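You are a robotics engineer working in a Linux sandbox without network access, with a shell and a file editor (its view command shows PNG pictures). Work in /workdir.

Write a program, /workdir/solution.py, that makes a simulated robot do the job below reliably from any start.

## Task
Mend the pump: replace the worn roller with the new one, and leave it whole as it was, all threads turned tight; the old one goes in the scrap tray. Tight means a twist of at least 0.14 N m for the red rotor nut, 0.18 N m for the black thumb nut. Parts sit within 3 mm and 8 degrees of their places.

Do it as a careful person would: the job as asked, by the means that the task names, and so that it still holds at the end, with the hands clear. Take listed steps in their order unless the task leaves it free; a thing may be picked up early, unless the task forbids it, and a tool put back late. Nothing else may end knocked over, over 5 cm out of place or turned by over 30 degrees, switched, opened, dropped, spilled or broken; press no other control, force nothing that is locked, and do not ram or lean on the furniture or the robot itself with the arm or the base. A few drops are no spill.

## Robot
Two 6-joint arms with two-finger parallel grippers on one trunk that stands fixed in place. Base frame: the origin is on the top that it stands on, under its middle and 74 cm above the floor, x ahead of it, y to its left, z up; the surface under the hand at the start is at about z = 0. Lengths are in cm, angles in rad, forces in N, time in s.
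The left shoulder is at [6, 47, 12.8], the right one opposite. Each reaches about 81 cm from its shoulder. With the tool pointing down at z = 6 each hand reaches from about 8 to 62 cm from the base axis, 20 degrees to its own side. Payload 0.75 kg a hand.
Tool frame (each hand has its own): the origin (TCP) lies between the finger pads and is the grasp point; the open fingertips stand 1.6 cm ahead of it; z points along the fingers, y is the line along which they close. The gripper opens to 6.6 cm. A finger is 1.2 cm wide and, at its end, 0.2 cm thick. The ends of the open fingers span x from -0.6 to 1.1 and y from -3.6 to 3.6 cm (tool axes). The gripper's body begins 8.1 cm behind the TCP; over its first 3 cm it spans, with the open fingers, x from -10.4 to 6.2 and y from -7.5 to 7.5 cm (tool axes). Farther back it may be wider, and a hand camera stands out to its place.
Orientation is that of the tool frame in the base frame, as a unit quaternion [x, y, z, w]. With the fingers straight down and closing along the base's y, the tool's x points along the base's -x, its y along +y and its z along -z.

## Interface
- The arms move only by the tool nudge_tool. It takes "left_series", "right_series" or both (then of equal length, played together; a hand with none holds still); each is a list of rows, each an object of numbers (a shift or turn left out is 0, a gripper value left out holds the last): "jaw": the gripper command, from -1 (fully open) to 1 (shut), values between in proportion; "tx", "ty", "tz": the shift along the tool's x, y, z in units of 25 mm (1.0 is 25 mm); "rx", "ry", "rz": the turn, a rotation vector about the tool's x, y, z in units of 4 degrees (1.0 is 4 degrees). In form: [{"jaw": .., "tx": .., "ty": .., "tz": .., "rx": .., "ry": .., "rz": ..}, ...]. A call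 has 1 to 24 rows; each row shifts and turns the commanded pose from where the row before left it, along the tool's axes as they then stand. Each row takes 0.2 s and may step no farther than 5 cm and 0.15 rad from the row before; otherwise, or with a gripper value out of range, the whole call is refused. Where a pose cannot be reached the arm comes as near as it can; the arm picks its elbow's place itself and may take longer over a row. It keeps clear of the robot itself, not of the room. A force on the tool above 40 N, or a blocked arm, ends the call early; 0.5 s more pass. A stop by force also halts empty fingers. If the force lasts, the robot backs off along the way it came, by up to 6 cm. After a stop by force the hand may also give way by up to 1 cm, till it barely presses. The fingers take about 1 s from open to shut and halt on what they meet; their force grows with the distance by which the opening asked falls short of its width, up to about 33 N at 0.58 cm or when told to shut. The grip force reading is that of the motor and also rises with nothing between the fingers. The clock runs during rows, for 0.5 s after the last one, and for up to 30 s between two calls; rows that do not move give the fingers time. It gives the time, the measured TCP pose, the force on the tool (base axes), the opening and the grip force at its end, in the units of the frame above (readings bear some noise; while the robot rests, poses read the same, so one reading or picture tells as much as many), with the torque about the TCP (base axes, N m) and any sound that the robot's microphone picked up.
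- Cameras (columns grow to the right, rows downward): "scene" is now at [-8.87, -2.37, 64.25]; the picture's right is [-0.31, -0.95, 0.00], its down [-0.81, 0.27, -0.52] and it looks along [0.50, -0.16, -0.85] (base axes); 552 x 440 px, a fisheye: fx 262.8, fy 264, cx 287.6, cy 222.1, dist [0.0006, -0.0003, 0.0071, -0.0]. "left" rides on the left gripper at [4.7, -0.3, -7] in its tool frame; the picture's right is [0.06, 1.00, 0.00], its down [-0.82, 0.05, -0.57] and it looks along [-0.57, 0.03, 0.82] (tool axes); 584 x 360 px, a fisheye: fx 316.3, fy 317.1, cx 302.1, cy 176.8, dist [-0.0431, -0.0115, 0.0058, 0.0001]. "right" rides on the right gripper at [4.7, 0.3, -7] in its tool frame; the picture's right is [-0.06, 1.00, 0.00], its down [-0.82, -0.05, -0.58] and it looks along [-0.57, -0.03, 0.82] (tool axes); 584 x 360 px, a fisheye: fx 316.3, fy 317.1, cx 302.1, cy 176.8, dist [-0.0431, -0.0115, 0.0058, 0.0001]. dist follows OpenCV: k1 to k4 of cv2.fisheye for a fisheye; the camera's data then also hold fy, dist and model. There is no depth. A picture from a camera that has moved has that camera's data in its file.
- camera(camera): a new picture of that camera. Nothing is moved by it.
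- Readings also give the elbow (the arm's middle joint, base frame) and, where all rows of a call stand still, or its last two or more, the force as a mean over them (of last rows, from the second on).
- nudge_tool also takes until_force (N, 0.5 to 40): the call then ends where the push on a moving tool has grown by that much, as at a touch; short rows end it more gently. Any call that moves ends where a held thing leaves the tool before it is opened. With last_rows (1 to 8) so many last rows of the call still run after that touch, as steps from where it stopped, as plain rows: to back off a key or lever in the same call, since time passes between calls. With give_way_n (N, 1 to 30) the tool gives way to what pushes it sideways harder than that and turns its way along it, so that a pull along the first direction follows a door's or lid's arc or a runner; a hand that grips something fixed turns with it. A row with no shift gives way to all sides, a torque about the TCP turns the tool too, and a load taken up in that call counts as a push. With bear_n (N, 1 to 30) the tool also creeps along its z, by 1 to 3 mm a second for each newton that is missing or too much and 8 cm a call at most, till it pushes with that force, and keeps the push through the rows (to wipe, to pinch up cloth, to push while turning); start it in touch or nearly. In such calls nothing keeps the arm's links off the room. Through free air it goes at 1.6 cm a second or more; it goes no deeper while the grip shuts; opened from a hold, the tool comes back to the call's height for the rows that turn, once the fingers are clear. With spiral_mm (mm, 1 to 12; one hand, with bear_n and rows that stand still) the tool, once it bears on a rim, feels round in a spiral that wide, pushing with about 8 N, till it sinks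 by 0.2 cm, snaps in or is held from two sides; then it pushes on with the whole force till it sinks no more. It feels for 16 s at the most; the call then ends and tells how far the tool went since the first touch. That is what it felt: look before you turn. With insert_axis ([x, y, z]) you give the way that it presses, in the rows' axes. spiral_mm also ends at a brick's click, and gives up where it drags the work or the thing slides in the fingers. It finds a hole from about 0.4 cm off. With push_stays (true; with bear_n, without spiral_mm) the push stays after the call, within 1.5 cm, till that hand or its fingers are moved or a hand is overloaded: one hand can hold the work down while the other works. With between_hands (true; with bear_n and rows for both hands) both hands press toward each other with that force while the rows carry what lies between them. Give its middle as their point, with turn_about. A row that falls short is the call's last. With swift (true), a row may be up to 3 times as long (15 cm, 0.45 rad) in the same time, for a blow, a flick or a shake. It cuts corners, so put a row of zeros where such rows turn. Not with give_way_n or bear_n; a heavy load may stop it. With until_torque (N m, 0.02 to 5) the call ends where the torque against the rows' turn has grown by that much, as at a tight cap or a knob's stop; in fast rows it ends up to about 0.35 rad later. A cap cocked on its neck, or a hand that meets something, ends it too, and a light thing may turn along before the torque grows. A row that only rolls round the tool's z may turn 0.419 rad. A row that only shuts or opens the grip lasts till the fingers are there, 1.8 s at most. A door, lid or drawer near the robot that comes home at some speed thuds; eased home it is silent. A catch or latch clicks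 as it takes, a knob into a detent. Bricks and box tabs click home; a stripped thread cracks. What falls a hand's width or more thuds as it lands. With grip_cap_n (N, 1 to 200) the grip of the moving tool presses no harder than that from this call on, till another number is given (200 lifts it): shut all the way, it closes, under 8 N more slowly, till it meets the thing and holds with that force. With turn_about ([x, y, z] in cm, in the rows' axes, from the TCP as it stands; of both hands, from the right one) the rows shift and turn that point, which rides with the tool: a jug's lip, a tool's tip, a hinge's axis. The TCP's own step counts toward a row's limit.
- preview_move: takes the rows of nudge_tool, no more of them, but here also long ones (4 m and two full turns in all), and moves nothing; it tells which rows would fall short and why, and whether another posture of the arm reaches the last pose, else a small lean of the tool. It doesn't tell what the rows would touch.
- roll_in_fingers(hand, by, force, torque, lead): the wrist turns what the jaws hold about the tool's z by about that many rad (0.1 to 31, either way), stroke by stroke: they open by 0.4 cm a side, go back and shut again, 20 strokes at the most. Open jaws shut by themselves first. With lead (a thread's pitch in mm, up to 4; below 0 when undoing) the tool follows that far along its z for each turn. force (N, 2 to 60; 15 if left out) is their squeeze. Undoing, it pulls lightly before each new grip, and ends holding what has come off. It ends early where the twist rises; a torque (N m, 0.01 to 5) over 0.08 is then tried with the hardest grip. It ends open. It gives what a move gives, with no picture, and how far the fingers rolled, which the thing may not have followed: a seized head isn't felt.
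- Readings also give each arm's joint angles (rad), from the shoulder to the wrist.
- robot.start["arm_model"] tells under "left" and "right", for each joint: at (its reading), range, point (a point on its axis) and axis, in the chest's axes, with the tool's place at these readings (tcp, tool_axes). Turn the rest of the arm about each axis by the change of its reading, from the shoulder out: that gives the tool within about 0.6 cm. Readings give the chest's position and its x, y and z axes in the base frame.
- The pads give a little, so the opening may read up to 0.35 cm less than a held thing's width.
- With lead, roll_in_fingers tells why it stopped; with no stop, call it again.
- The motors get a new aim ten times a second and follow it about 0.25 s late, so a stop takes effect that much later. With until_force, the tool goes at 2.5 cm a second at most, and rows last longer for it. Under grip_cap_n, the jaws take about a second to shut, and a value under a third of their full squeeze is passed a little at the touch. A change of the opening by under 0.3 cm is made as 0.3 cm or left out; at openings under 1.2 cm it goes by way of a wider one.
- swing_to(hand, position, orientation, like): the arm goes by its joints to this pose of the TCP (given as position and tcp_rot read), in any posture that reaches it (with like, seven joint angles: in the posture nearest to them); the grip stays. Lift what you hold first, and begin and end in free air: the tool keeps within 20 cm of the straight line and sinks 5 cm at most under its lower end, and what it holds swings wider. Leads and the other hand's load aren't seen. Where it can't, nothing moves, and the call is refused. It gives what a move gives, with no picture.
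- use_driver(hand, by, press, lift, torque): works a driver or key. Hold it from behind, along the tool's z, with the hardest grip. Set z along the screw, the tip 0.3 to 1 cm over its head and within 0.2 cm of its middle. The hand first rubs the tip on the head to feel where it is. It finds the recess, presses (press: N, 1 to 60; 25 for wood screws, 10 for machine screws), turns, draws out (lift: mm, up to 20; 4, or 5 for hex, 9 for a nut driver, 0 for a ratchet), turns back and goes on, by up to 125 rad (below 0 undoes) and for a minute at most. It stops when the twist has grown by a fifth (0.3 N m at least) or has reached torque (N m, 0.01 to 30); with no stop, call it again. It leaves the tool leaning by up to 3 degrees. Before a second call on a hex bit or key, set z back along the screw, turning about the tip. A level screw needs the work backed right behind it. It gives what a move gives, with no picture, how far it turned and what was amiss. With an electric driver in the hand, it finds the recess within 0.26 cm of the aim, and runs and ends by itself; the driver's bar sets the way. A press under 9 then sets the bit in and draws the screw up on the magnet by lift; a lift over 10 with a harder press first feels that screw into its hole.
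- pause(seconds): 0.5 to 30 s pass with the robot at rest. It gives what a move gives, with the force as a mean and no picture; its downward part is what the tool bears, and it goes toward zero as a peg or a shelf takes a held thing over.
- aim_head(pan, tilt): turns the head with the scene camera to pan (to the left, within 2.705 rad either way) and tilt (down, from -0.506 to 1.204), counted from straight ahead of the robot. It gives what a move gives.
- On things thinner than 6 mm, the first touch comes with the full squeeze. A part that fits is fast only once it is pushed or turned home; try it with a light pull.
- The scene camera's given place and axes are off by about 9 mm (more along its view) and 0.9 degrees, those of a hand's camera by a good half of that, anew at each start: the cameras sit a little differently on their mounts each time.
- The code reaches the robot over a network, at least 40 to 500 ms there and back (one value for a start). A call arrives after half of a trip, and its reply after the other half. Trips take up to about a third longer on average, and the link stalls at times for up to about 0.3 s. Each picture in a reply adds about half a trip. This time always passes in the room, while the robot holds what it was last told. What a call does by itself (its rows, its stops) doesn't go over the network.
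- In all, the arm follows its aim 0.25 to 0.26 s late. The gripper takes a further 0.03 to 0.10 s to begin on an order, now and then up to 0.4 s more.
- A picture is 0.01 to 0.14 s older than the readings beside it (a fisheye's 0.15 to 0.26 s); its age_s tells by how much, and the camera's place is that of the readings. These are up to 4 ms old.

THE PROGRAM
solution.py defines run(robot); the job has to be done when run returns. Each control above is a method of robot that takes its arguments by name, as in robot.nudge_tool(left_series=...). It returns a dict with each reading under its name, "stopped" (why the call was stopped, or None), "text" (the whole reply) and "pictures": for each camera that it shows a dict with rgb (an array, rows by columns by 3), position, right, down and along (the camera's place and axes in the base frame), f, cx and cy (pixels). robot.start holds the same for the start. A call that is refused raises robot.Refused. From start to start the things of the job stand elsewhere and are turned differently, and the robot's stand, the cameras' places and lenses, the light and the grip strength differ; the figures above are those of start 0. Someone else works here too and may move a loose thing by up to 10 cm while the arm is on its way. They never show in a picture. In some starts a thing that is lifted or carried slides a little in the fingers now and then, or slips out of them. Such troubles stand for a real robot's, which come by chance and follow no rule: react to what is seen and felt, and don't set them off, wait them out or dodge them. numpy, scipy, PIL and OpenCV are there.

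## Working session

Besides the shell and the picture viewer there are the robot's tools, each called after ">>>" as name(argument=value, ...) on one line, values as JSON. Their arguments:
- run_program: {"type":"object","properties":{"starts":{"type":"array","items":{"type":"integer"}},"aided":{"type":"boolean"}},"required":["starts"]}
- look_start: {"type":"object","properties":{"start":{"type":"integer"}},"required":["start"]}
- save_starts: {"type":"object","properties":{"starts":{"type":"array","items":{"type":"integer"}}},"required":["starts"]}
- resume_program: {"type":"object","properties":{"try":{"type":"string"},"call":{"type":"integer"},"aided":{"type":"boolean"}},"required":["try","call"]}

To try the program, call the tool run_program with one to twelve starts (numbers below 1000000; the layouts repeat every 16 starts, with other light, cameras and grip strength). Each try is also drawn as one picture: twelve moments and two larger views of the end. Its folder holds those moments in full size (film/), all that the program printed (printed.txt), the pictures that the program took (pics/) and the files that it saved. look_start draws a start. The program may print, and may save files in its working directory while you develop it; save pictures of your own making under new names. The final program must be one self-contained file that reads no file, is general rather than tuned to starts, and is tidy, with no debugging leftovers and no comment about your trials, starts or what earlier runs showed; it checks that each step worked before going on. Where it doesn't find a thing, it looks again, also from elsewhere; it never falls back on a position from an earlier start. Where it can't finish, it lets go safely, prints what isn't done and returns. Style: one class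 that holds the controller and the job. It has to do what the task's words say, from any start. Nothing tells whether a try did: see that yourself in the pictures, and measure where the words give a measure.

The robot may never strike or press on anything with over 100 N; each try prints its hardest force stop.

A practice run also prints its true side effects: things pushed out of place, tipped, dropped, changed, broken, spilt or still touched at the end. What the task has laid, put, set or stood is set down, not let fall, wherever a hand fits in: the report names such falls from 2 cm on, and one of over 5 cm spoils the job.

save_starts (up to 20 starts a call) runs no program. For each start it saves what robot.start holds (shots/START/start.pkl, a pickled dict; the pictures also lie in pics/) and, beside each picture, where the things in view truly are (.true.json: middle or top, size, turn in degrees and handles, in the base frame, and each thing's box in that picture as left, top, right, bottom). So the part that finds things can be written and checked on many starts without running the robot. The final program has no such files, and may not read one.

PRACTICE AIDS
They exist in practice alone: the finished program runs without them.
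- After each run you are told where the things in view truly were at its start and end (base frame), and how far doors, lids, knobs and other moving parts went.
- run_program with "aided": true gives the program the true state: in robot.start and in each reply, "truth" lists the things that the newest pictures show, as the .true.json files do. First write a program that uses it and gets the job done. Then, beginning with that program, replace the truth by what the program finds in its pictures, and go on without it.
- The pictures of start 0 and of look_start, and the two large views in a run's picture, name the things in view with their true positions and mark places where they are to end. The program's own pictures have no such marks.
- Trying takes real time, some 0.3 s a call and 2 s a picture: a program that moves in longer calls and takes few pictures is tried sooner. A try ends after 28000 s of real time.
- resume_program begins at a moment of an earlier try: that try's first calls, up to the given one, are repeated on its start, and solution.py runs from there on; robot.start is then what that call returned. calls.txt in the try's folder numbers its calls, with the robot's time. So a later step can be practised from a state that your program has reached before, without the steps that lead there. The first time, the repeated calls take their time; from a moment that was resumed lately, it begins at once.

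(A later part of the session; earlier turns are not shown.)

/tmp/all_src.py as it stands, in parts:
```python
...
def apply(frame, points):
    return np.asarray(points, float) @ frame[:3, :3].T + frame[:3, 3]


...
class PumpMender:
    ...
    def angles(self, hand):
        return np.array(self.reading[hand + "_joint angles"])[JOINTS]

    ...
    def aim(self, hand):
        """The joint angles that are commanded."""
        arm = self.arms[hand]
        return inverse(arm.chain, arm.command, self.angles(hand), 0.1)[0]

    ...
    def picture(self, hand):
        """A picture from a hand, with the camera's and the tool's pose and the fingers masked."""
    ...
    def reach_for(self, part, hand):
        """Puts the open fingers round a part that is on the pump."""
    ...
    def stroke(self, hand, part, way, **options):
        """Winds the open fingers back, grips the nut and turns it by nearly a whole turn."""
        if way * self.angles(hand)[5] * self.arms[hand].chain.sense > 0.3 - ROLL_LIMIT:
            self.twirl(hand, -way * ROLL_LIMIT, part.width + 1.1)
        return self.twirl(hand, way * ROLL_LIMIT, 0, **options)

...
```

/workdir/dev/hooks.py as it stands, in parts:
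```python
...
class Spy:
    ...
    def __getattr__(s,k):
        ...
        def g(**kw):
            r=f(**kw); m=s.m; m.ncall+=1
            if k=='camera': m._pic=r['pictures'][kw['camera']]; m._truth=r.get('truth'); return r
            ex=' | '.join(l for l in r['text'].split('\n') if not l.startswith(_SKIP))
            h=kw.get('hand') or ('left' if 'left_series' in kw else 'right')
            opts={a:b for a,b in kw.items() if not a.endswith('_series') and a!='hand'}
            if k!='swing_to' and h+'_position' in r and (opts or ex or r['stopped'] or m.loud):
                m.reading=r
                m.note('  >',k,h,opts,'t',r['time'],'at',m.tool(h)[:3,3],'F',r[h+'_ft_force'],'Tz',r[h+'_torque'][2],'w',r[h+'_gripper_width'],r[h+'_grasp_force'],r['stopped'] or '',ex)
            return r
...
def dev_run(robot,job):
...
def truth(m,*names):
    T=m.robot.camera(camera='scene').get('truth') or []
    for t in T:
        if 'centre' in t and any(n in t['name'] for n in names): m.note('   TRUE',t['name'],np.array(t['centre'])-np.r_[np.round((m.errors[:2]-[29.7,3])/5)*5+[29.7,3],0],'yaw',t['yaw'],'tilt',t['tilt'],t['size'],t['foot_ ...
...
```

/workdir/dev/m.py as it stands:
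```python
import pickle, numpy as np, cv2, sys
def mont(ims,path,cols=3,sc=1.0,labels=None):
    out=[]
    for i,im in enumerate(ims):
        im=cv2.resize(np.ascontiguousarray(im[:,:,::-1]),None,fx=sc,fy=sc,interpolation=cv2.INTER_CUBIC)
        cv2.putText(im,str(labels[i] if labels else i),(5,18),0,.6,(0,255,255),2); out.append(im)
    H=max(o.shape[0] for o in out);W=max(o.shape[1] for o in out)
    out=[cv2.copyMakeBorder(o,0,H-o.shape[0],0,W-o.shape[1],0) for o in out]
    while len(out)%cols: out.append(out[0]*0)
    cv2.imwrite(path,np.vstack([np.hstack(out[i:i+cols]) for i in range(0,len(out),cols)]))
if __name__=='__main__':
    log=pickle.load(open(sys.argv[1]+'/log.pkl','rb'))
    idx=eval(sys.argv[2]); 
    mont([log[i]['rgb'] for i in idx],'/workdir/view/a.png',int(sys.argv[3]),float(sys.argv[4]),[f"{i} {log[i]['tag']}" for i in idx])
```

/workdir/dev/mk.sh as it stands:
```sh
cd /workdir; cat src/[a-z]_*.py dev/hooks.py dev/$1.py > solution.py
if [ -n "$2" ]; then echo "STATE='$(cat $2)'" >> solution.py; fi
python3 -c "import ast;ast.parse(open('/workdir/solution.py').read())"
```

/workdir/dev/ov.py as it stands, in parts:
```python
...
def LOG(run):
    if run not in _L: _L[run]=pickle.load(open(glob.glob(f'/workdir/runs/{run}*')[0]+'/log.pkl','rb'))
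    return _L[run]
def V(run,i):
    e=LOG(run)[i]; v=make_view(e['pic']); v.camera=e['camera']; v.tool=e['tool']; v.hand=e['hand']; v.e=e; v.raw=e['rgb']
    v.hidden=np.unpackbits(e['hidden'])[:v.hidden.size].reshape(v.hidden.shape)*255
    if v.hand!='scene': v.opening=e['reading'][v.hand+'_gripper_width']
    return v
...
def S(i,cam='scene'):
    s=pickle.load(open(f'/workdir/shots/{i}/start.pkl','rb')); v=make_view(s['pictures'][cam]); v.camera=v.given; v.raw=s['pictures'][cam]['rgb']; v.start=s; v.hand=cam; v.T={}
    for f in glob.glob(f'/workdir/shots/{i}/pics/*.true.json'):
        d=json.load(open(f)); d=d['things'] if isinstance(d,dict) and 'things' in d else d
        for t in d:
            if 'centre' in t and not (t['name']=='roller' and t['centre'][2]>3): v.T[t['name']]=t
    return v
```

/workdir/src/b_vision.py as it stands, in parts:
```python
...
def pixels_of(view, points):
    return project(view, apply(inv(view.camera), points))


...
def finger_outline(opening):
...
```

```bash
cd /workdir; for r in runs/011*; do echo $r; grep -E '==|!!|Error|Trace' $r/out.txt | cut -c1-200; done
```

```text
runs/011_start1
[0] == find the pump 0 t 0.0
[6] == calibrate the right arm 0 t 7.9
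[16] == calibrate the left arm 0 t 23.7
[27] == take off the left thumb nut 0 t 43.5
[50] !! the fingers missed the left thumb nut
[50] == take off the left thumb nut 1 t 121.6
[66] !! the left thumb nut hasn't come off
[66] == take off the left thumb nut 2 t 157.3
[89] == take off the right thumb nut 0 t 205.4
[116] !! the right arm was stopped: stopped in row 6 (right hand): the force on the tool passed its limit at 47 N (the readings are from after the stop); the commanded pose is now the measured one
[116] == take off the right thumb nut 1 t 288.8
[122] !! the right arm was stopped: stopped in row 6 (right hand): the force on the tool passed its limit at 57 N (the readings are from after the stop); the commanded pose is now the measured one
[122] == take off the right thumb nut 2 t 299.3
[128] !! the right arm was stopped: stopped in row 6 (right hand): the force on the tool passed its limit at 48 N (the readings are from after the stop); the commanded pose is now the measured one
[128] == take off the right thumb nut 3 t 308.0
[134] !! the right arm was stopped: stopped in row 6 (right hand): the force on the tool passed its limit at 47 N (the readings are from after the stop); the commanded pose is now the measured one
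[134] == take off the right thumb nut 4 t 317.0
[140] !! the right arm was stopped: stopped in row 6 (right hand): the force on the tool passed its limit at 58 N (the readings are from after the stop); the commanded pose is now the measured one
[140] == clear the left hand 0 t 326.1
[140] == clear the right hand 0 t 326.1
runs/011_start8
[0] == find the pump 0 t 0.0
[6] == calibrate the right arm 0 t 9.1
[16] == calibrate the left arm 0 t 24.8
[27] == take off the left thumb nut 0 t 44.1
[53] !! the fingers missed the left thumb nut
[53] == take off the left thumb nut 1 t 117.8
[72] !! the left arm was stopped: stopped in row 4 (left hand): the force on the tool passed its limit at 44 N (the readings are from after the stop); the commanded pose is now the measured one
[72] == take off the left thumb nut 2 t 164.8
[79] !! the left arm was stopped: stopped in row 4 (left hand): the force on the tool passed its limit at 48 N (the readings are from after the stop); the commanded pose is now the measured one
[79] == take off the left thumb nut 3 t 175.2
[86] !! the left arm was stopped: stopped in row 3 (left hand): the force on the tool passed its limit at 54 N (the readings are from after the stop); the commanded pose is now the measured one
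[86] == take off the left thumb nut 4 t 184.9
[93] !! the left arm was stopped: stopped in row 3 (left hand): the force on the tool passed its limit at 48 N (the readings are from after the stop); the commanded pose is now the measured one
[93] == clear the left hand 0 t 195.2
[95] == clear the right hand 0 t 200.7
```

```bash
cd /workdir; sed 's/np.float64//g' runs/011_start1/out.txt | awk -F'[][]' '$2<=122' | cut -c1-210
```

```text
[0] == find the pump 0 t 0.0
[5]   > aim_head right {'pan': 0.0, 'tilt': 1.0} t 7.9 at [ 23.65 -39.21  21.01] F [4.9, 3.4, 3.6] Tz -0.01 w 6.59 0.0  
[6] pump (258, (0.7938461538461539), array([-0.18, -7.72, -0.16])) #0
[6] leaflet ((12.948719415337138), (0.7771856280706297)) tray [  1.97 -19.13]
[6] CHECKPOINT 15 after call 6
[6] == calibrate the right arm 0 t 7.9
[8]    learn right 99 0.99 maha 0.8 #1
[8]    learn right 177 0.94 maha 2.8 #1
[8]    local [-6.8 -2.  -0.1] [ 0.3  0.  -0.4] [ 0.01  0.02 -0.09]
[10]    learn right 198 0.9 maha 5.2 #2
[10]    local [-1.6 -2.5  0.1] [ 0.2 -0.2 -0.1] [-0.01  0.02  0.  ]
[12]    learn right 278 0.91 maha 4.9 #3
[12]    local [-1.1  0.4  0.4] [ 0.1  0.4 -0.1] [-0.06 -0.04 -0.05]
[14]    learn right 305 0.88 maha 1.6 #4
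[14]    local [-0.2  0.2  0.3] [-0.   0.2 -0.1] [-0.04 -0.01 -0.03]
[16]    learn right 279 0.95 maha 1.0 #5
[16]    local [-0.1 -0.5  0.2] [-0.1 -0.2 -0.2] [ 0.01 -0.02  0.  ]
[16] CHECKPOINT 14 after call 16
[16] == calibrate the left arm 0 t 23.7
[19]    learn left 96 0.96 maha 1.6 #6
[19]    learn left 159 0.88 maha 1.6 #6
[19]    local [10.7 10.1 -1.9] [ 0.5  0.7 -0.6] [-0.01  0.01  0.01]
[21]    learn left 173 0.84 maha 11.7 #7
[21]    local [-3.8 -0.5 -1.7] [0.5 0.2 0.1] [-0.01  0.02 -0.01]
[23]    learn left 268 0.88 maha 3.9 #8
[23]    local [-0.2 -1.7 -0. ] [-0.1 -0.3  0.1] [-0.02  0.02  0.06]
[25]    learn left 323 0.94 maha 4.8 #9
[25]    local [-0.7 -0.5  0.1] [-0.3 -0.4  0.1] [-0.03 -0.   -0.02]
[27]    learn left 267 0.92 maha 1.7 #10
[27]    local [-0.9  0.6  0.1] [ 0.1  0.3 -0. ] [-0.03 -0.02  0.04]
[27] CHECKPOINT 13 after call 27
[27] == take off the left thumb nut 0 t 43.5
[30]    learn right 261 0.93 maha 8.2 #11
[30]    local [-2.  -0.7 -1.4] [ 0.5 -0.3  0. ] [0.05 0.02 0.03]
[30]    part left thumb nut [ 0.01  6.   12.07] tilt 0.2 104 1.0 #11
[30]    trim right [ 3.2 -0.6  0. ] [ 0.5 -0.5  0.1] [  1.8  -7.7 -19.1  -1.8  12.    4.1]
[31]    trim right [-0.1 -2.4 -0.2] [0.1 0.9 0.5] [ -1.2  -7.7 -19.1   0.2   3.3  -4.9]
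[32]    trim right [-0.1 -1.7 -0.4] [0.3 0.8 0.5] [ -1.2  -7.7 -17.1  -6.   12.4  -4.9]
[33]    close [-0.4 -0.   6.9] [ 0.4 -0.6 -0.1]
[34]    close [ 0.1  0.6 -1.6] [ 0.6 -0.  -0.4]
[34]    trim right [ 0.1  0.6 -1.6] [ 0.6 -0.  -0.4] [  2.1 -52.5  -7.8   0.2  -2.1   8.4]
[36]   > nudge_tool right {'grip_cap_n': 24} t 64.2 at [ 0.04  6.15 14.96] F [0.1, 1.4, -2.4] Tz -0.04 w 2.62 21.7  
[38]   > nudge_tool right {'grip_cap_n': 24} t 73.0 at [ 0.06  6.16 15.42] F [1.3, 2.5, 0.6] Tz -0.03 w 2.62 19.3  
[40]   > nudge_tool right {'grip_cap_n': 24} t 82.0 at [ 0.06  6.11 15.62] F [2.3, 4.5, 1.0] Tz -0.05 w 2.62 20.0  
[42]   > nudge_tool right {'grip_cap_n': 24} t 90.6 at [ 0.07  6.18 15.66] F [-4.4, -10.1, -7.1] Tz -0.02 w 2.62 18.8  
[44]   > nudge_tool right {'grip_cap_n': 24} t 99.8 at [-0.11  6.2  15.88] F [-0.7, -1.6, -2.1] Tz 0.01 w 0.0 26.0  
[46]   > nudge_tool right {'grip_cap_n': 24} t 109.4 at [-0.02  6.07 15.97] F [-0.2, 0.3, 0.1] Tz 0.02 w 0.0 21.1  
[48]   > nudge_tool right {'grip_cap_n': 24} t 119.0 at [ 0.04  6.21 16.09] F [4.2, 9.0, 3.6] Tz -0.03 w 0.0 21.9  
[49]   > nudge_tool right {'grip_cap_n': 200} t 120.0 at [ 0.04  6.21 16.08] F [2.4, 5.4, 3.0] Tz -0.04 w 0.0 22.1  
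[50] !! the fingers missed the left thumb nut
[50] == take off the left thumb nut 1 t 121.6
[53]    learn right 252 0.86 maha 4.8 #12
[53]    local [ 0.4 -0.4  0.1] [ 0.  -0.3 -0. ] [-0.04  0.04  0.16]
[53]    part left thumb nut [ 0.02  6.   12.54] tilt 0.3 104 1.0 #12
[53]    trim right [-1.4 -0.4  0. ] [ 0.3 -0.3  0.3] [ -3.2 -18.2  11.7   0.5 -10.1   3.5]
[54]    close [-0.6 -2.1  8.9] [ 0.8 -0.3 -0.1]
[55]    close [-1.2 -1.6  0.7] [ 0.7 -0.5 -0.1]
[55]    trim right [-1.2 -1.6  0.7] [ 0.7 -0.5 -0.1] [ -3.8 -58.   14.5   1.9 -12.    3.3]
[56]    trim right [ 0.6  2.7 -0.9] [ 1.7 -1.3  0.1] [ -0.8 -58.   20.6   1.7 -14.9   3.3]
[57]    trim right [-0.4  0.2 -1.1] [ 0.8 -0.9  0.1] [ -0.8 -56.   16.6   4.9 -11.3   3.3]
[59]   > nudge_tool right {'grip_cap_n': 24} t 142.6 at [ 0.04  6.08 15.05] F [3.4, 8.0, -0.3] Tz -0.08 w 2.65 19.1  
[61]   > nudge_tool right {'grip_cap_n': 24} t 151.4 at [ 0.01  6.01 15.21] F [-0.8, -1.0, 0.4] Tz -0.03 w 2.62 18.6  
[62]   > nudge_tool right {'grip_cap_n': 200} t 152.9 at [ 0.    6.02 15.22] F [-4.3, -8.4, -6.8] Tz -0.03 w 2.6 32.0  
[64]    part left thumb nut [ 0.03  6.17 12.61] tilt 0.5 80 0.96 #13
[64]    grasp [ 0.9  0.  26. ] [-2.9 -0.2]
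[66] !! the left thumb nut hasn't come off
[66] == take off the left thumb nut 2 t 157.3
[69]    learn right 192 0.68 maha 2.2 #14
[69]    local [-0.6  0.5 -0.1] [0.4 0.1 0. ] [ 0.06  0.02 -0.02]
[69]    part left thumb nut [ 0.02  5.99 12.59] tilt 0.2 104 1.0 #14
[69]    trim right [-0.1 -2.5  0. ] [ 1.1  0.  -0.5] [ -0.6 -55.9  14.6   3.6  -9.4   5.7]
[70]    trim right [1.1 0.7 0. ] [ 1.8 -0.2 -0.3] [ -0.6 -52.9  11.7  -5.3   0.8   2.7]
[71]    close [-0.8 -0.6  9.1] [ 1.  -0.5  0. ]
[72]    close [-0.3  0.1  1.4] [ 0.7 -0.6  0.3]
[72]    trim right [-0.3  0.1  1.4] [ 0.7 -0.6  0.3] [ -0.7 -52.6  -3.    1.3  -5.7  -0.1]
[74]   > nudge_tool right {'grip_cap_n': 24} t 176.8 at [ 0.12  6.11 15.26] F [5.0, 10.3, 2.2] Tz -0.01 w 2.69 21.6  
[76]   > nudge_tool right {'grip_cap_n': 24} t 185.5 at [ 0.1   6.09 15.47] F [-1.8, -1.7, 0.0] Tz 0.0 w 2.71 19.5  
[77]   > nudge_tool right {'grip_cap_n': 200} t 186.5 at [ 0.08  6.09 15.51] F [2.0, 4.0, -0.8] Tz -0.06 w 2.69 32.6  
[79]    part left thumb nut [ 0.07  6.15 14.17] tilt 0.7 82 0.98 #15
[79]    grasp [-1.  -0.  27.9] [-0.4 -0. ]
[84]    part left thumb nut [-12.83 -10.15   3.89] tilt 0.5 84 1.0 #17
[84]    grasp [-1.   0.  27.8] [-0.8 -0.2]
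[86]    lowered [ 0.8 -0.6  0.1] [0.1, -2.3, 20.5]
[89] CHECKPOINT 12 after call 89
[89] == take off the right thumb nut 0 t 205.4
[91]    learn right 165 0.9 maha 1.7 #18
[91]    local [ 0.8 -0.1  0.3] [-0.3  0.1 -0.2] [-0.06 -0.02  0.01]
[91]    part right thumb nut [-0.   -6.   12.09] tilt 0.1 104 1.0 #18
[91]    trim right [ 0.3 -0.8  0. ] [ 0.1 -0.2  0. ] [ -6.9  -5.  -11.3   1.3   2.3  -0.4]
[92]    close [-2.5  0.5  1.9] [0.  0.4 0. ]
[92]    trim right [-2.5  0.5  1.9] [0.  0.4 0. ] [-2.6 -5.4  6.4  2.  -1.2 -2.7]
[93]    trim right [-0.3 -0.   3. ] [-0.1 -0.4  0. ] [-2.6 -8.4  4.4  1.1  1.6 -0.7]
[95]   > nudge_tool right {'grip_cap_n': 24} t 219.3 at [-0.15 -6.09 13.98] F [-1.5, -1.5, 5.2] Tz -0.07 w 2.65 19.0  
[97]   > nudge_tool right {'grip_cap_n': 24} t 228.1 at [-0.13 -6.08 13.96] F [1.0, 2.4, 10.2] Tz -0.06 w 2.71 19.4  
[99]   > nudge_tool right {'grip_cap_n': 24} t 236.8 at [-0.13 -6.11 13.78] F [-0.7, 0.1, 4.6] Tz -0.02 w 2.69 19.5  
[101]   > nudge_tool right {'grip_cap_n': 24} t 245.5 at [-0.14 -6.1  13.77] F [-1.5, -2.5, 2.6] Tz -0.05 w 2.65 19.5  
[103]   > nudge_tool right {'grip_cap_n': 24} t 254.3 at [-0.13 -6.1  13.8 ] F [-3.1, -4.4, 0.8] Tz -0.05 w 2.65 19.3  
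[105]   > nudge_tool right {'grip_cap_n': 24} t 267.3 at [-0.12 -6.04 13.72] F [-4.2, -5.5, -4.5] Tz -0.01 w 2.52 17.9  
[107]   > nudge_tool right {'grip_cap_n': 24} t 275.8 at [-0.07 -6.05 13.71] F [2.2, 1.4, 5.4] Tz -0.04 w 2.54 19.8  
[108]   > nudge_tool right {'grip_cap_n': 200} t 276.8 at [-0.06 -6.05 13.71] F [1.1, 1.3, 1.6] Tz -0.05 w 2.52 32.5  
[110]    part right thumb nut [ 0.02 -5.96 14.02] tilt 1.1 72 0.94 #19
[110]    grasp [ 0.7  0.1 10. ] [ 0.  -0.2]
[114]    part right thumb nut [ -6.96 -14.83   4.27] tilt 1.1 63 0.83 #21
[114]    grasp [ 0.4  0.  10. ] [0.6 0.1]
[116]   > nudge_tool right {} t 288.8 at [ -6.98 -14.85   1.58] F [-1.2, -3.1, 0.8] Tz -0.03 w 2.52 31.9 stopped in row 6 (right hand): the force on the tool passed its limit at 47 N (the readings are from afte
[116] !! the right arm was stopped: stopped in row 6 (right hand): the force on the tool passed its limit at 47 N (the readings are from after the stop); the commanded pose is now the measured one
[116] == take off the right thumb nut 1 t 288.8
[119]   > nudge_tool right {} t 295.7 at [-17.89 -14.85   5.09] F [0.8, 1.5, 3.0] Tz -0.06 w 2.52 32.1  stops so far: 1, the hardest at 47 N
[120]    part right thumb nut [-17.82 -14.91   4.11] tilt 0.4 75 0.96 #23
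[120]    grasp [ 0.6  0.1 10. ] [0.1 0.1]
[121]   > nudge_tool right {} t 297.5 at [-17.98 -14.98   2.53] F [-1.5, 0.4, 3.9] Tz -0.03 w 2.52 32.1  stops so far: 1, the hardest at 47 N
[122]   > nudge_tool right {} t 299.3 at [-18.02 -15.12   1.65] F [-0.7, -3.9, -1.9] Tz 0.0 w 2.52 31.9 stopped in row 6 (right hand): the force on the tool passed its limit at 57 N (the readings are from after
[122] !! the right arm was stopped: stopped in row 6 (right hand): the force on the tool passed its limit at 57 N (the readings are from after the stop); the commanded pose is now the measured one
[122] == take off the right thumb nut 2 t 299.3
```

View /workdir/runs/011_start1/film.png

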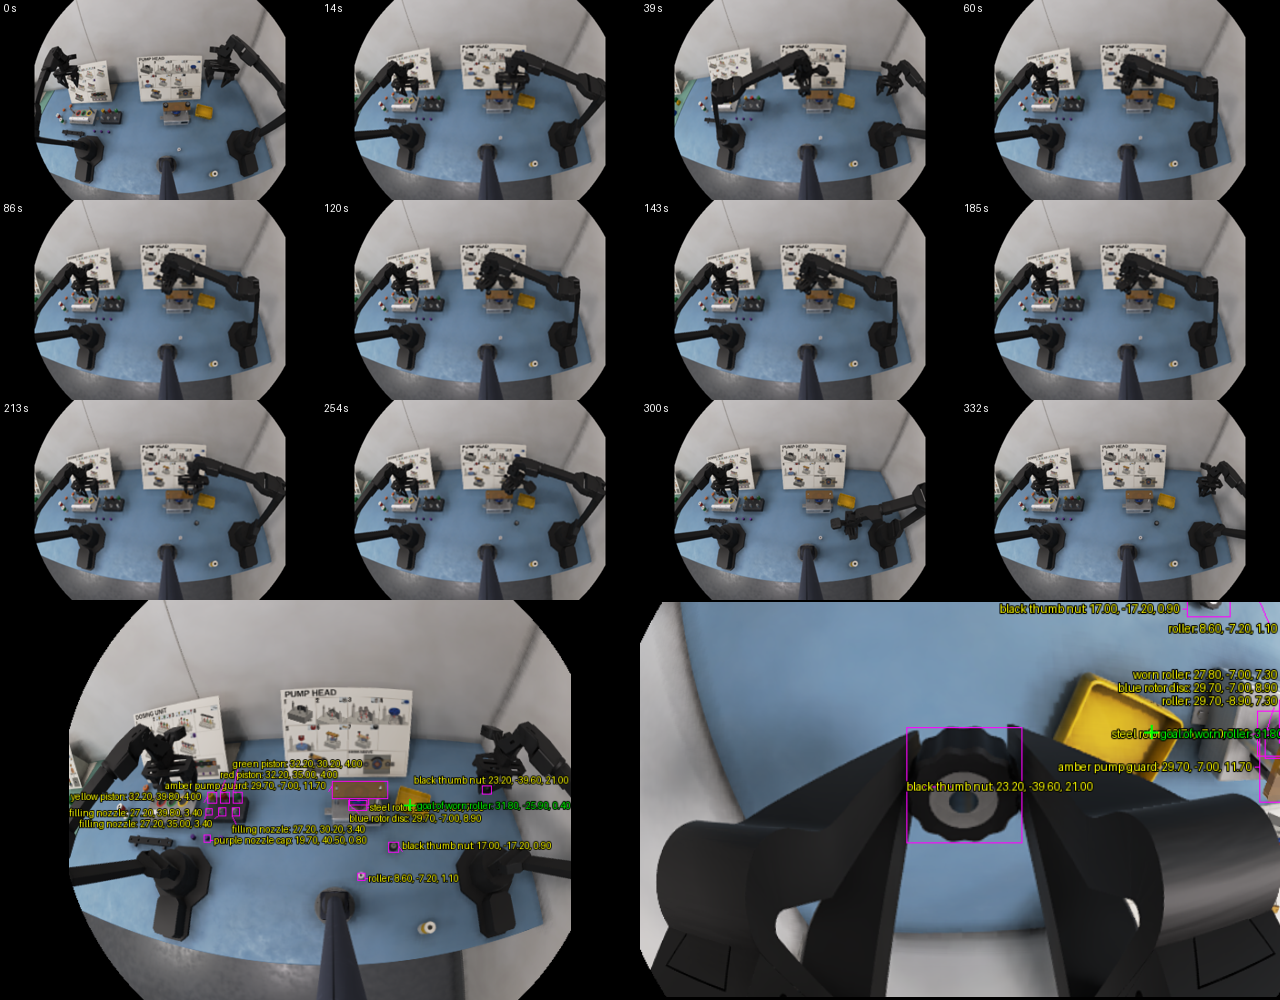

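```bash
cd /workdir; ls runs/011_start1 runs/011_start1/pics | head -30; sed -n 30,36p runs/011_start1/calls.txt | cut -c1-300; sed 's/np.float64//g' runs/011_start8/out.txt | awk -F'[][]' '$2>=27 && $2<=72' | cut -c1-170
```

```text
runs/011_start1:
calls.txt
film
film.png
log.pkl
out.txt
pics
printed.txt
solution.py
state_12.txt
state_13.txt
state_14.txt
state_15.txt
state_end.txt

runs/011_start1/pics:
000_left.json
000_left.png
000_right.json
000_right.png
000_scene.json
000_scene.png
007_scene.json
007_scene.png
009_right.json
009_right.png
012_right.json
012_right.png
014_right.json
014_right.png
30 51.7 s camera
31 53.0 s nudge_tool
32 54.2 s nudge_tool
33 56.0 s nudge_tool
34 57.6 s nudge_tool
35 59.6 s nudge_tool
36 64.2 s nudge_tool
[27]    learn left 277 0.93 maha 39.8 #10
[27]    local [-1.4 -2.7 -0.5] [ 1.9 -0.2  0.1] [-0.04  0.11  0.24]
[27] CHECKPOINT 13 after call 27
[27] == take off the left thumb nut 0 t 44.1
[29]    learn left 273 0.91 maha 13.2 #11
[29]    local [ 0.4  0.8 -0.2] [1.1 0.4 0.2] [-0.05  0.06  0.03]
[29]    part left thumb nut [ 0.02  6.   12.06] tilt 0.2 103 0.99 #11
[29]    trim left [-1.4 -0.5  0. ] [-0.3  0.1 -0.2] [-3.  -5.4 -3.6  2.8  1.5 -3.4]
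[30]    trim left [ 0.4 -1.1  0.6] [-0.3 -0.4 -0.2] [-1.  -5.4 -3.6 -0.3 -0.5 -2.4]
[31]    close [-0.   0.2 -3.6] [0.3 0.1 0.2]
[32]    close [ 0.1  0.  -3.5] [0.4 0.3 0.1]
[33]    close [ 0.1 -0.2 -3.2] [0.8 0.1 0. ]
[34]    trim left [ 0.2  0.  -3.5] [ 0.3  0.1 -0.1] [ 2.3 30.3 -2.8 -4.1 -3.7  6.1]
[36]   > nudge_tool left {'grip_cap_n': 24} t 61.5 at [ 0.09  5.48 14.66] F [-1.7, 4.4, 14.5] Tz -0.17 w 2.58 17.7  
[37]   > nudge_tool left {} t 63.5 at [ 0.06  5.57 14.73] F [-3.0, 7.7, -2.7] Tz 0.03 w 3.76 0.0  left hand out of reach, approached as far as the arm can: row 1 (row 1: 
[38]   > nudge_tool left {'grip_cap_n': 24} t 65.6 at [-0.23  5.23 14.71] F [0.9, -7.1, 22.0] Tz 0.11 w 2.39 17.7  
[39]   > nudge_tool left {} t 67.6 at [-0.19  5.31 14.77] F [-3.1, 4.9, -2.7] Tz 0.02 w 3.8 0.2  left hand out of reach, approached as far as the arm can: row 1 (row 1: t
[40]   > nudge_tool left {'grip_cap_n': 24} t 69.9 at [-0.65  5.21 14.75] F [-2.7, -4.0, 24.4] Tz 0.17 w 2.32 18.1  
[41]   > nudge_tool left {} t 73.0 at [-3.31  5.11 14.88] F [-0.6, 0.9, 0.8] Tz -0.05 w 3.8 0.0 stopped in row 7 (left hand): the force on the tool passed its limit at 61
[43]   > nudge_tool left {'grip_cap_n': 24} t 77.1 at [-3.27  4.96 14.9 ] F [-0.1, 0.7, -0.3] Tz 0.04 w 0.0 0.0  stops so far: 1, the hardest at 61 N
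[44]   > nudge_tool left {} t 81.6 at [-4.2   4.6  14.97] F [-4.0, -4.1, 2.7] Tz 0.05 w 3.76 0.1  stops so far: 1, the hardest at 61 N
[45]   > nudge_tool left {'grip_cap_n': 24} t 86.8 at [-3.24  4.91 14.98] F [2.3, -4.0, 2.2] Tz -0.04 w 0.0 17.0  stops so far: 1, the hardest at 61 N
[46]   > nudge_tool left {} t 91.3 at [-4.25  4.64 15.06] F [-3.7, -1.6, 2.3] Tz 0.07 w 3.72 0.1  stops so far: 1, the hardest at 61 N
[47]   > nudge_tool left {'grip_cap_n': 24} t 96.1 at [-3.32  4.91 15.03] F [0.4, -1.2, 2.0] Tz -0.07 w 0.0 22.6  stops so far: 1, the hardest at 61 N
[48]   > nudge_tool left {} t 100.7 at [-4.31  4.73 15.07] F [-7.7, 2.7, 0.6] Tz 0.06 w 3.72 0.0  stops so far: 1, the hardest at 61 N
[49]   > nudge_tool left {'grip_cap_n': 24} t 105.7 at [-3.29  4.9  15.06] F [0.8, -1.9, 1.6] Tz -0.01 w 0.0 13.6  stops so far: 1, the hardest at 61 N
[50]   > nudge_tool left {} t 110.3 at [-4.28  4.63 15.06] F [-3.4, -3.6, 3.2] Tz 0.08 w 3.72 0.1  stops so far: 1, the hardest at 61 N
[51]   > nudge_tool left {'grip_cap_n': 24} t 115.3 at [-3.26  4.93 15.05] F [-2.0, 4.1, -1.2] Tz 0.04 w 0.0 25.4  stops so far: 1, the hardest at 61 N
[52]   > nudge_tool left {'grip_cap_n': 200} t 116.3 at [-3.26  4.94 15.05] F [-1.7, 3.4, -1.5] Tz -0.01 w 0.0 25.9  stops so far: 1, the hardest at 61 N
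[53]   > nudge_tool left {} t 117.8 at [-4.25  4.64 15.1 ] F [-8.7, 3.3, -0.7] Tz 0.11 w 3.88 0.0  stops so far: 1, the hardest at 61 N
[53] !! the fingers missed the left thumb nut
[53] == take off the left thumb nut 1 t 117.8
[54]   > nudge_tool left {} t 122.0 at [ 0.01  6.08 18.02] F [-6.4, 11.9, -4.5] Tz 0.0 w 3.99 0.0  stops so far: 1, the hardest at 61 N
[55]    learn left 262 0.89 maha 11.2 #12
[55]    local [ 0.1 -0.1  0. ] [0.8 0.2 0.2] [-0.1   0.08  0.2 ]
[55]    part left thumb nut [ 0.04  6.   12.53] tilt 0.4 103 0.99 #12
[55]    trim left [-0.2 -0.6  0. ] [-0.5 -0.1  0.1] [ -4.4  -3.6 -18.1  -1.1   7.6  -5.9]
[56]   > nudge_tool left {} t 124.2 at [ 0.04  6.06 14.72] F [3.7, -6.3, 4.4] Tz -0.07 w 3.95 0.1  stops so far: 1, the hardest at 61 N
[56]    close [-0.4 -0.6  0.6] [-0. -0. -0.]
[56]    trim left [-0.4 -0.6  0.6] [-0. -0. -0.] [ -2.1 -25.4   0.9   3.9  -2.7   5.1]
[57]   > nudge_tool left {} t 127.2 at [ 0.3   6.04 14.68] F [6.5, -7.4, 6.1] Tz 0.01 w 3.65 0.0  stops so far: 1, the hardest at 61 N
[58]   > nudge_tool left {'grip_cap_n': 24} t 131.7 at [-0.03  5.9  14.77] F [0.1, 0.1, 0.4] Tz -0.02 w 2.62 19.7  stops so far: 1, the hardest at 61 N
[59]   > nudge_tool left {} t 135.9 at [ 0.12  6.02 14.86] F [2.3, -2.6, 1.5] Tz -0.01 w 3.84 0.1  stops so far: 1, the hardest at 61 N
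[60]   > nudge_tool left {'grip_cap_n': 24} t 140.4 at [-0.04  5.97 14.86] F [4.2, -7.5, 9.4] Tz -0.04 w 2.62 21.1  stops so far: 1, the hardest at 61 N
[61]   > nudge_tool left {} t 144.6 at [ 0.12  6.03 14.89] F [0.3, 0.8, 0.2] Tz 0.0 w 3.84 0.0  stops so far: 1, the hardest at 61 N
[62]   > nudge_tool left {'grip_cap_n': 24} t 149.0 at [ 0.01  5.97 14.89] F [-0.9, 1.2, 0.3] Tz 0.01 w 2.62 19.6  stops so far: 1, the hardest at 61 N
[63]   > nudge_tool left {'grip_cap_n': 200} t 150.0 at [ 0.01  5.97 14.89] F [-5.5, 6.4, 0.1] Tz -0.01 w 2.62 31.8  stops so far: 1, the hardest at 61 N
[64]   > nudge_tool left {} t 151.8 at [ 0.04  6.07 16.47] F [-3.3, 3.7, -4.5] Tz 0.02 w 2.62 32.7  stops so far: 1, the hardest at 61 N
[65]    part left thumb nut [ 0.1   6.5  14.27] tilt 1.3 76 0.85 #13
[65]    grasp [-4.5 -2.5 22. ] [-0.2 -1. ]
[66]   > nudge_tool left {} t 153.5 at [-0.12  6.05 17.36] F [-0.9, 2.1, -4.3] Tz -0.02 w 2.62 32.2  stops so far: 1, the hardest at 61 N
[68]   > nudge_tool left {} t 159.5 at [-2.25 17.59  5.98] F [-0.4, -1.0, 4.2] Tz -0.01 w 2.62 32.1  stops so far: 1, the hardest at 61 N
[69]    part left thumb nut [-1.95 17.07  3.72] tilt 0.8 73 0.82 #15
[69]    grasp [-4.9 -2.6 22.4] [-0.2 -0.6]
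[70]   > nudge_tool left {} t 161.3 at [-2.35 17.51  3.69] F [1.6, -1.3, 3.3] Tz 0.02 w 2.62 31.8  stops so far: 1, the hardest at 61 N
[71]   > nudge_tool left {} t 163.2 at [-2.42 17.44  2.47] F [-1.4, 1.5, 23.7] Tz 0.08 w 2.62 32.2  stops so far: 1, the hardest at 61 N
[71]    lowered [-1.1 -0.4  2.3] [-1.4, 1.5, 23.7]
[72]   > nudge_tool left {} t 164.8 at [-2.42 17.45  2.5 ] F [-0.2, 0.3, 4.3] Tz 0.03 w 2.62 32.5 stopped in row 4 (left hand): the force on the tool passed its limit at 
[72] !! the left arm was stopped: stopped in row 4 (left hand): the force on the tool passed its limit at 44 N (the readings are from after the stop); the commanded pose 
[72] == take off the left thumb nut 2 t 164.8
```

```bash
cd /workdir; grep -E '^\[(37|39|41)\]' runs/011_start8/out.txt | cut -c100-700; sed -n 28,44p runs/011_start8/calls.txt; cd dev; python3 - <<'E'
from ov import *
L=LOG('011_start8')
for i in (9,10,11,12): print(i,L[i]['reading']['left_joint angles'],L[i]['reading']['left_position'],np.degrees(L[i]['errors'][3:11]),L[i]['errors'][:3])
print(S(8).start['arm_model']['left']['range'])
E
python3 m.py ../runs/011_start8 "[10,11,12,13]" 2 1
```

```text
eft hand out of reach, approached as far as the arm can: row 1 (row 1: the arm can't take that pose from this posture; short by 0.0 cm and 0.052 rad)
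ft hand out of reach, approached as far as the arm can: row 1 (row 1: the arm can't take that pose from this posture; short by 0.0 cm and 0.052 rad)
pped in row 7 (left hand): the force on the tool passed its limit at 61 N (the readings are from after the stop); the commanded pose is now the measured one stops so far: 1, the hardest at 61 N | stopped in row 7 (left hand): the force on the tool passed its limit at 61 N (the readings are from after the stop); the commanded pose is now the measured one
28 46.6 s nudge_tool
29 47.0 s camera
30 48.3 s nudge_tool
31 50.1 s nudge_tool
32 51.5 s nudge_tool
33 52.8 s nudge_tool
34 54.0 s nudge_tool
35 56.9 s nudge_tool
36 61.5 s nudge_tool
37 63.5 s nudge_tool
38 65.6 s nudge_tool
39 67.6 s nudge_tool
40 69.9 s nudge_tool
41 73.0 s nudge_tool
42 73.9 s swing_to
43 77.1 s nudge_tool
44 81.6 s nudge_tool
9 [1.052, 0.37, 0.0, 1.26, 0.04, 1.513, -0.325] [28.22, 6.36, 16.88] [ 1.01 -1.02 -0.13 -2.48  1.77  0.34  0.05  0.  ] [29.09 -2.21  0.01]
10 [1.133, 0.485, 0.0, 1.049, 0.035, 1.609, 1.644] [26.28, 2.14, 17.73] [ 0.96 -0.66 -0.7  -2.1   2.01  0.63  0.04  0.04] [28.98 -2.36  0.02]
11 [1.063, 0.492, 0.0, 1.056, 0.033, 1.583, 1.087] [29.57, 3.32, 17.2] [ 1.26 -0.98 -0.19 -2.08  1.79  1.17  0.08  0.05] [28.77 -2.28  0.02]
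12 [1.065, 0.492, 0.0, 1.056, 0.035, 1.588, 1.086] [29.43, 3.34, 17.15] [ 1.22 -0.9  -0.32 -2.16  1.88  1.02  0.12  0.08] [28.86 -2.29  0.02]
[[-3.05433, 3.05433], [-1.81514, 1.22173], [0.0, 0.0], [0.03491, 3.10669], [-3.05433, 3.05433], [-1.8326, 2.19911], [-3.05433, 3.05433]]
```

View /workdir/view/a.png

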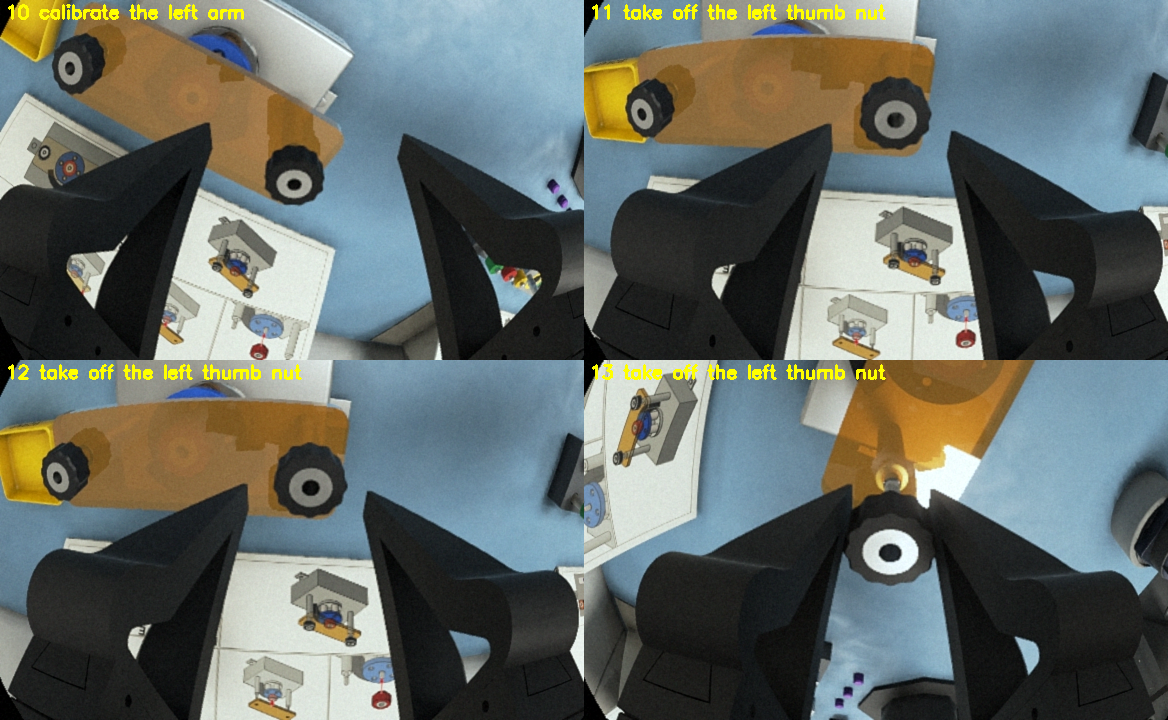

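```bash
cd /workdir; sed 's/np.float64//g' runs/011_start8/out.txt | awk -F'[][]' '$2<=27' | cut -c1-170; tail -2 runs/011_start8/out.txt; tail -2 runs/011_start1/out.txt; cd dev; python3 - <<'E'
from ov import *
L=LOG('011_start8')
ims=[]
for i in (6,10,11,13):
    v=V('011_start8',i); pts=[]
    for a,b in L[i].get('fits',[]): pts+=[(a,(255,0,0)),(b,(0,255,0))]
    im=v.raw.copy()
    for P,col in pts:
        for p in P: cv2.circle(im,tuple(np.round(p).astype(int).tolist()),1,col,-1)
    e=finger_outline(v.opening)[0]
    for p in pixels_of(v,apply(v.tool,e)): cv2.circle(im,tuple(np.round(p).astype(int).tolist()),1,(0,255,255),-1)
    ims.append(im); print(i,L[i]['errors'][11:14],np.degrees(L[i]['errors'][14:17]),v.opening)
cv2.imwrite('../view/a.png',np.vstack([np.hstack(ims[i:i+2]) for i in range(0,4,2)])[...,::-1])
E
```

```text
[0] == find the pump 0 t 0.0
[5]   > aim_head right {'pan': 0.0, 'tilt': 1.0} t 9.1 at [ 23.69 -39.2   21.2 ] F [3.9, 3.0, 4.0] Tz -0.03 w 6.61 0.0  
[6] pump (260, (0.771513353115727), array([ 0.43, -3.04, -0.02])) #0
[6] leaflet ((13.74272905237583), (-0.06829834589522829)) tray [  3.65 -23.26]
[6] CHECKPOINT 15 after call 6
[6] == calibrate the right arm 0 t 9.1
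[8]    learn right 99 0.99 maha 1.7 #1
[8]    learn right 180 0.92 maha 1.4 #1
[8]    local [ 15.4 -16.4  -1.9] [ 0.5 -0.7 -1.2] [-0.01 -0.01  0.01]
[10]    learn right 191 0.91 maha 4.9 #2
[10]    local [-1.8  2.3 -0.5] [0.4 0.  0. ] [ 0.01  0.05 -0.03]
[12]    learn right 282 0.92 maha 2.4 #3
[12]    local [ 0.9  1.  -0.1] [-0.2 -0.   0.1] [ 0.02  0.03 -0.  ]
[14]    learn right 332 0.89 maha 4.2 #4
[14]    local [-0.4  0.6  1.1] [-0.3  0.1 -0.3] [-0.01 -0.01  0.04]
[16]    learn right 281 0.96 maha 1.0 #5
[16]    local [-0.6  0.2 -0.2] [ 0.3 -0.  -0.1] [ 0.02  0.01 -0.05]
[16] CHECKPOINT 14 after call 16
[16] == calibrate the left arm 0 t 24.8
[19]    learn left 75 0.75 maha 12.7 #6
[19]    learn left 186 0.93 maha 2.1 #6
[19]    local [4.  5.  8.8] [ 0.3 -0.5 -0.4] [-0.03 -0.    0.08]
[21]    learn left 235 0.94 maha 1.3 #7
[21]    local [-0.1  0.2  0.8] [ 0.1  0.1 -0.1] [0.01 0.02 0.  ]
[23]    learn left 263 0.94 maha 22.9 #8
[23]    local [2.5 1.1 0.4] [-0.2  1.1 -0.3] [-0.05 -0.06 -0.15]
[25]    learn left 322 0.93 maha 28.2 #9
[25]    local [1.7 0.2 0.1] [ 0.1  1.3 -0.3] [ 0.02 -0.04 -0.19]
[27]    learn left 277 0.93 maha 39.8 #10
[27]    local [-1.4 -2.7 -0.5] [ 1.9 -0.2  0.1] [-0.04  0.11  0.24]
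[27] CHECKPOINT 13 after call 27
[27] == take off the left thumb nut 0 t 44.1
[95] CHECKPOINT end after call 95
[95] errors [28.87 -2.28  0.02] [ 1.22 -0.93 -0.29 -2.17  1.9   0.94  0.16  0.1 ] [-0.52 -0.44  0.08] [ 0.9  -0.38  0.94 -2.91  0.95  2.55  0.09  0.01] [ 0.05  0.31 -0.17] leads [[[-2, -36, -13, -3, -8, 1], [4, 3, 0, 4, 4, 4]], [[-5, -34, -14, -4, -4, -6], [4, -2, 1, 4, 8, 3]]]
[142] CHECKPOINT end after call 142
[142] errors [30.16 -6.36  0.01] [-0.51  0.52 -0.1  -3.    2.06  0.74 -0.09 -0.01] [-0.32  0.16  0.29] [-0.91  0.1  -0.11  4.41 -1.72 -2.1  -0.   -0.05] [ 0.12  0.03 -0.24] leads [[[-6, -34, -10, -4, -8, -7], [2, 0, 4, 4, 6, 3]], [[-7, -35, -10, -3, -5, -3], [2, -1, 5, 4, 1, 3]]]
6 [0. 0. 0.] [0. 0. 0.] 6.61
10 [-0.53 -0.44  0.1 ] [ 0.26  0.85 -1.26] 6.61
11 [-0.53 -0.44  0.09] [ 0.27  0.92 -1.21] 3.99
13 [-0.52 -0.44  0.08] [ 0.29  0.9  -1.18] 2.62
```

View /workdir/view/a.png

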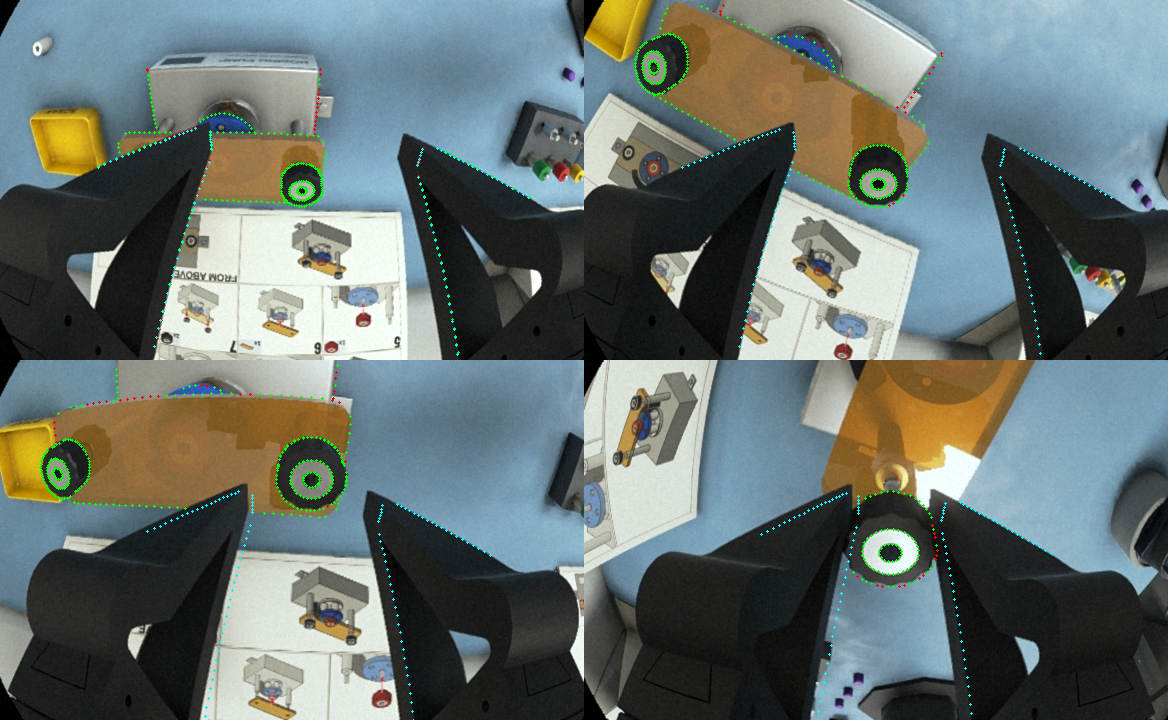

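```bash
cd /workdir; python3 - <<'E'
s=open('dev/hooks.py').read()
s=s.replace("""'w',r[h+'_gripper_width'],r[h+'_grasp_force'],r['stopped'] or '',ex)""","""'w',r[h+'_gripper_width'],r[h+'_grasp_force'],'roll',r[h+'_joint angles'][6],'lead',np.round(1000*(m.aim(h)-m.angles(h))).astype(int)[:5] if m.arms[h].command is not None else None,(r['stopped'] or ex.split('stops so far')[0])[:230])""")
s=s.replace("(opts or ex or r['stopped'] or m.loud)","(opts or ex.split('stops so far')[0] or r['stopped'] or m.loud)")
open('dev/hooks.py','w').write(s)
E
cat > dev/e11.py <<'E'
def job(m):
    m.loud=True; h='left'; part=m.parts['left thumb nut']
    m.reach_for(part,h)
    for k in range(2):
        m.stroke(h,part,-1,grip_cap_n=24); m.note(m.reading['left_joint angles']); truth(m,'thumb'); m.picture(h)
def run(robot): dev_run(robot,job)
E
sh dev/mk.sh e11 runs/011_start8/state_13.txt
```

```text
(no output)
```

>>> resume_program(try="011_start8", call=27, aided=true)

```text
start 8: the program ran to its end; ended at 62 s after 14 calls; force stops 1, the hardest at 44 N; side effects: none; picture: runs/012_start8/film.png
truly, at the start (base frame, cm): steel rotor middle [29.7, -2.0, 7.3], turned -90.0 degrees; roller middle [20.7, -26.0, 1.1], turned -84.0 degrees; blue rotor disc middle [29.7, -2.0, 8.9], turned -90.0 degrees; amber pump guard middle [29.7, -2.0, 11.7], turned -90.0 degrees; black thumb nut middle [29.7, 4.0, 13.0], turned -90.0 degrees; black thumb nut middle [29.7, -8.0, 13.0], turned -90.0 degrees; scrap tray top [33.6, -24.8, 0.4], turned -93.0 degrees; scrap tray middle [33.6, -24.8, 1.4], turned -93.0 degrees; leaflet middle [53.6, -2.0, 13.3], turned -90.0 degrees; filling nozzle middle [27.2, 35.2, 3.4], turned 90.0 degrees; green piston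 middle [32.2, 35.2, 4.0], turned 90.0 degrees; filling nozzle middle [27.2, 40.0, 3.4], turned 90.0 degrees; red piston middle [32.2, 40.0, 4.0], turned 90.0 degrees; grey parts block middle [29.7, 40.0, 1.4], turned -90.0 degrees
truly, at the end (base frame, cm): steel rotor middle [29.7, -2.0, 7.3], turned -90.0 degrees; roller middle [20.7, -26.0, 1.1], turned -84.0 degrees; roller middle [29.7, -3.9, 7.3], turned -90.0 degrees; roller middle [31.6, -2.0, 7.3], turned -90.0 degrees; roller middle [29.7, -0.1, 7.3], turned -90.0 degrees; blue rotor disc middle [29.7, -2.0, 8.9], turned -90.0 degrees; amber pump guard middle [29.7, -2.0, 11.7], turned -90.0 degrees; black thumb nut middle [29.7, 4.0, 13.0], turned -107.0 degrees; black thumb nut middle [29.7, -8.0, 13.0], turned -90.0 degrees; worn roller middle [27.8, -2.0, 7.3], turned -90.0 degrees; scrap tray top [33.6, -24.8, 0.4], turned -93.0 degrees; leaflet middle [53.6, -2.0, 13.3], turned -90.0 degrees; scrap tray middle [33.6, -24.8, 1.4], turned -93.0 degrees; green piston middle [32.2, 35.2, 4.0], turned 90.0 degrees; filling nozzle middle [27.2, 35.2, 3.4], turned 90.0 degrees; red piston middle [32.2, 40.0, 4.0], turned 90.0 degrees
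```

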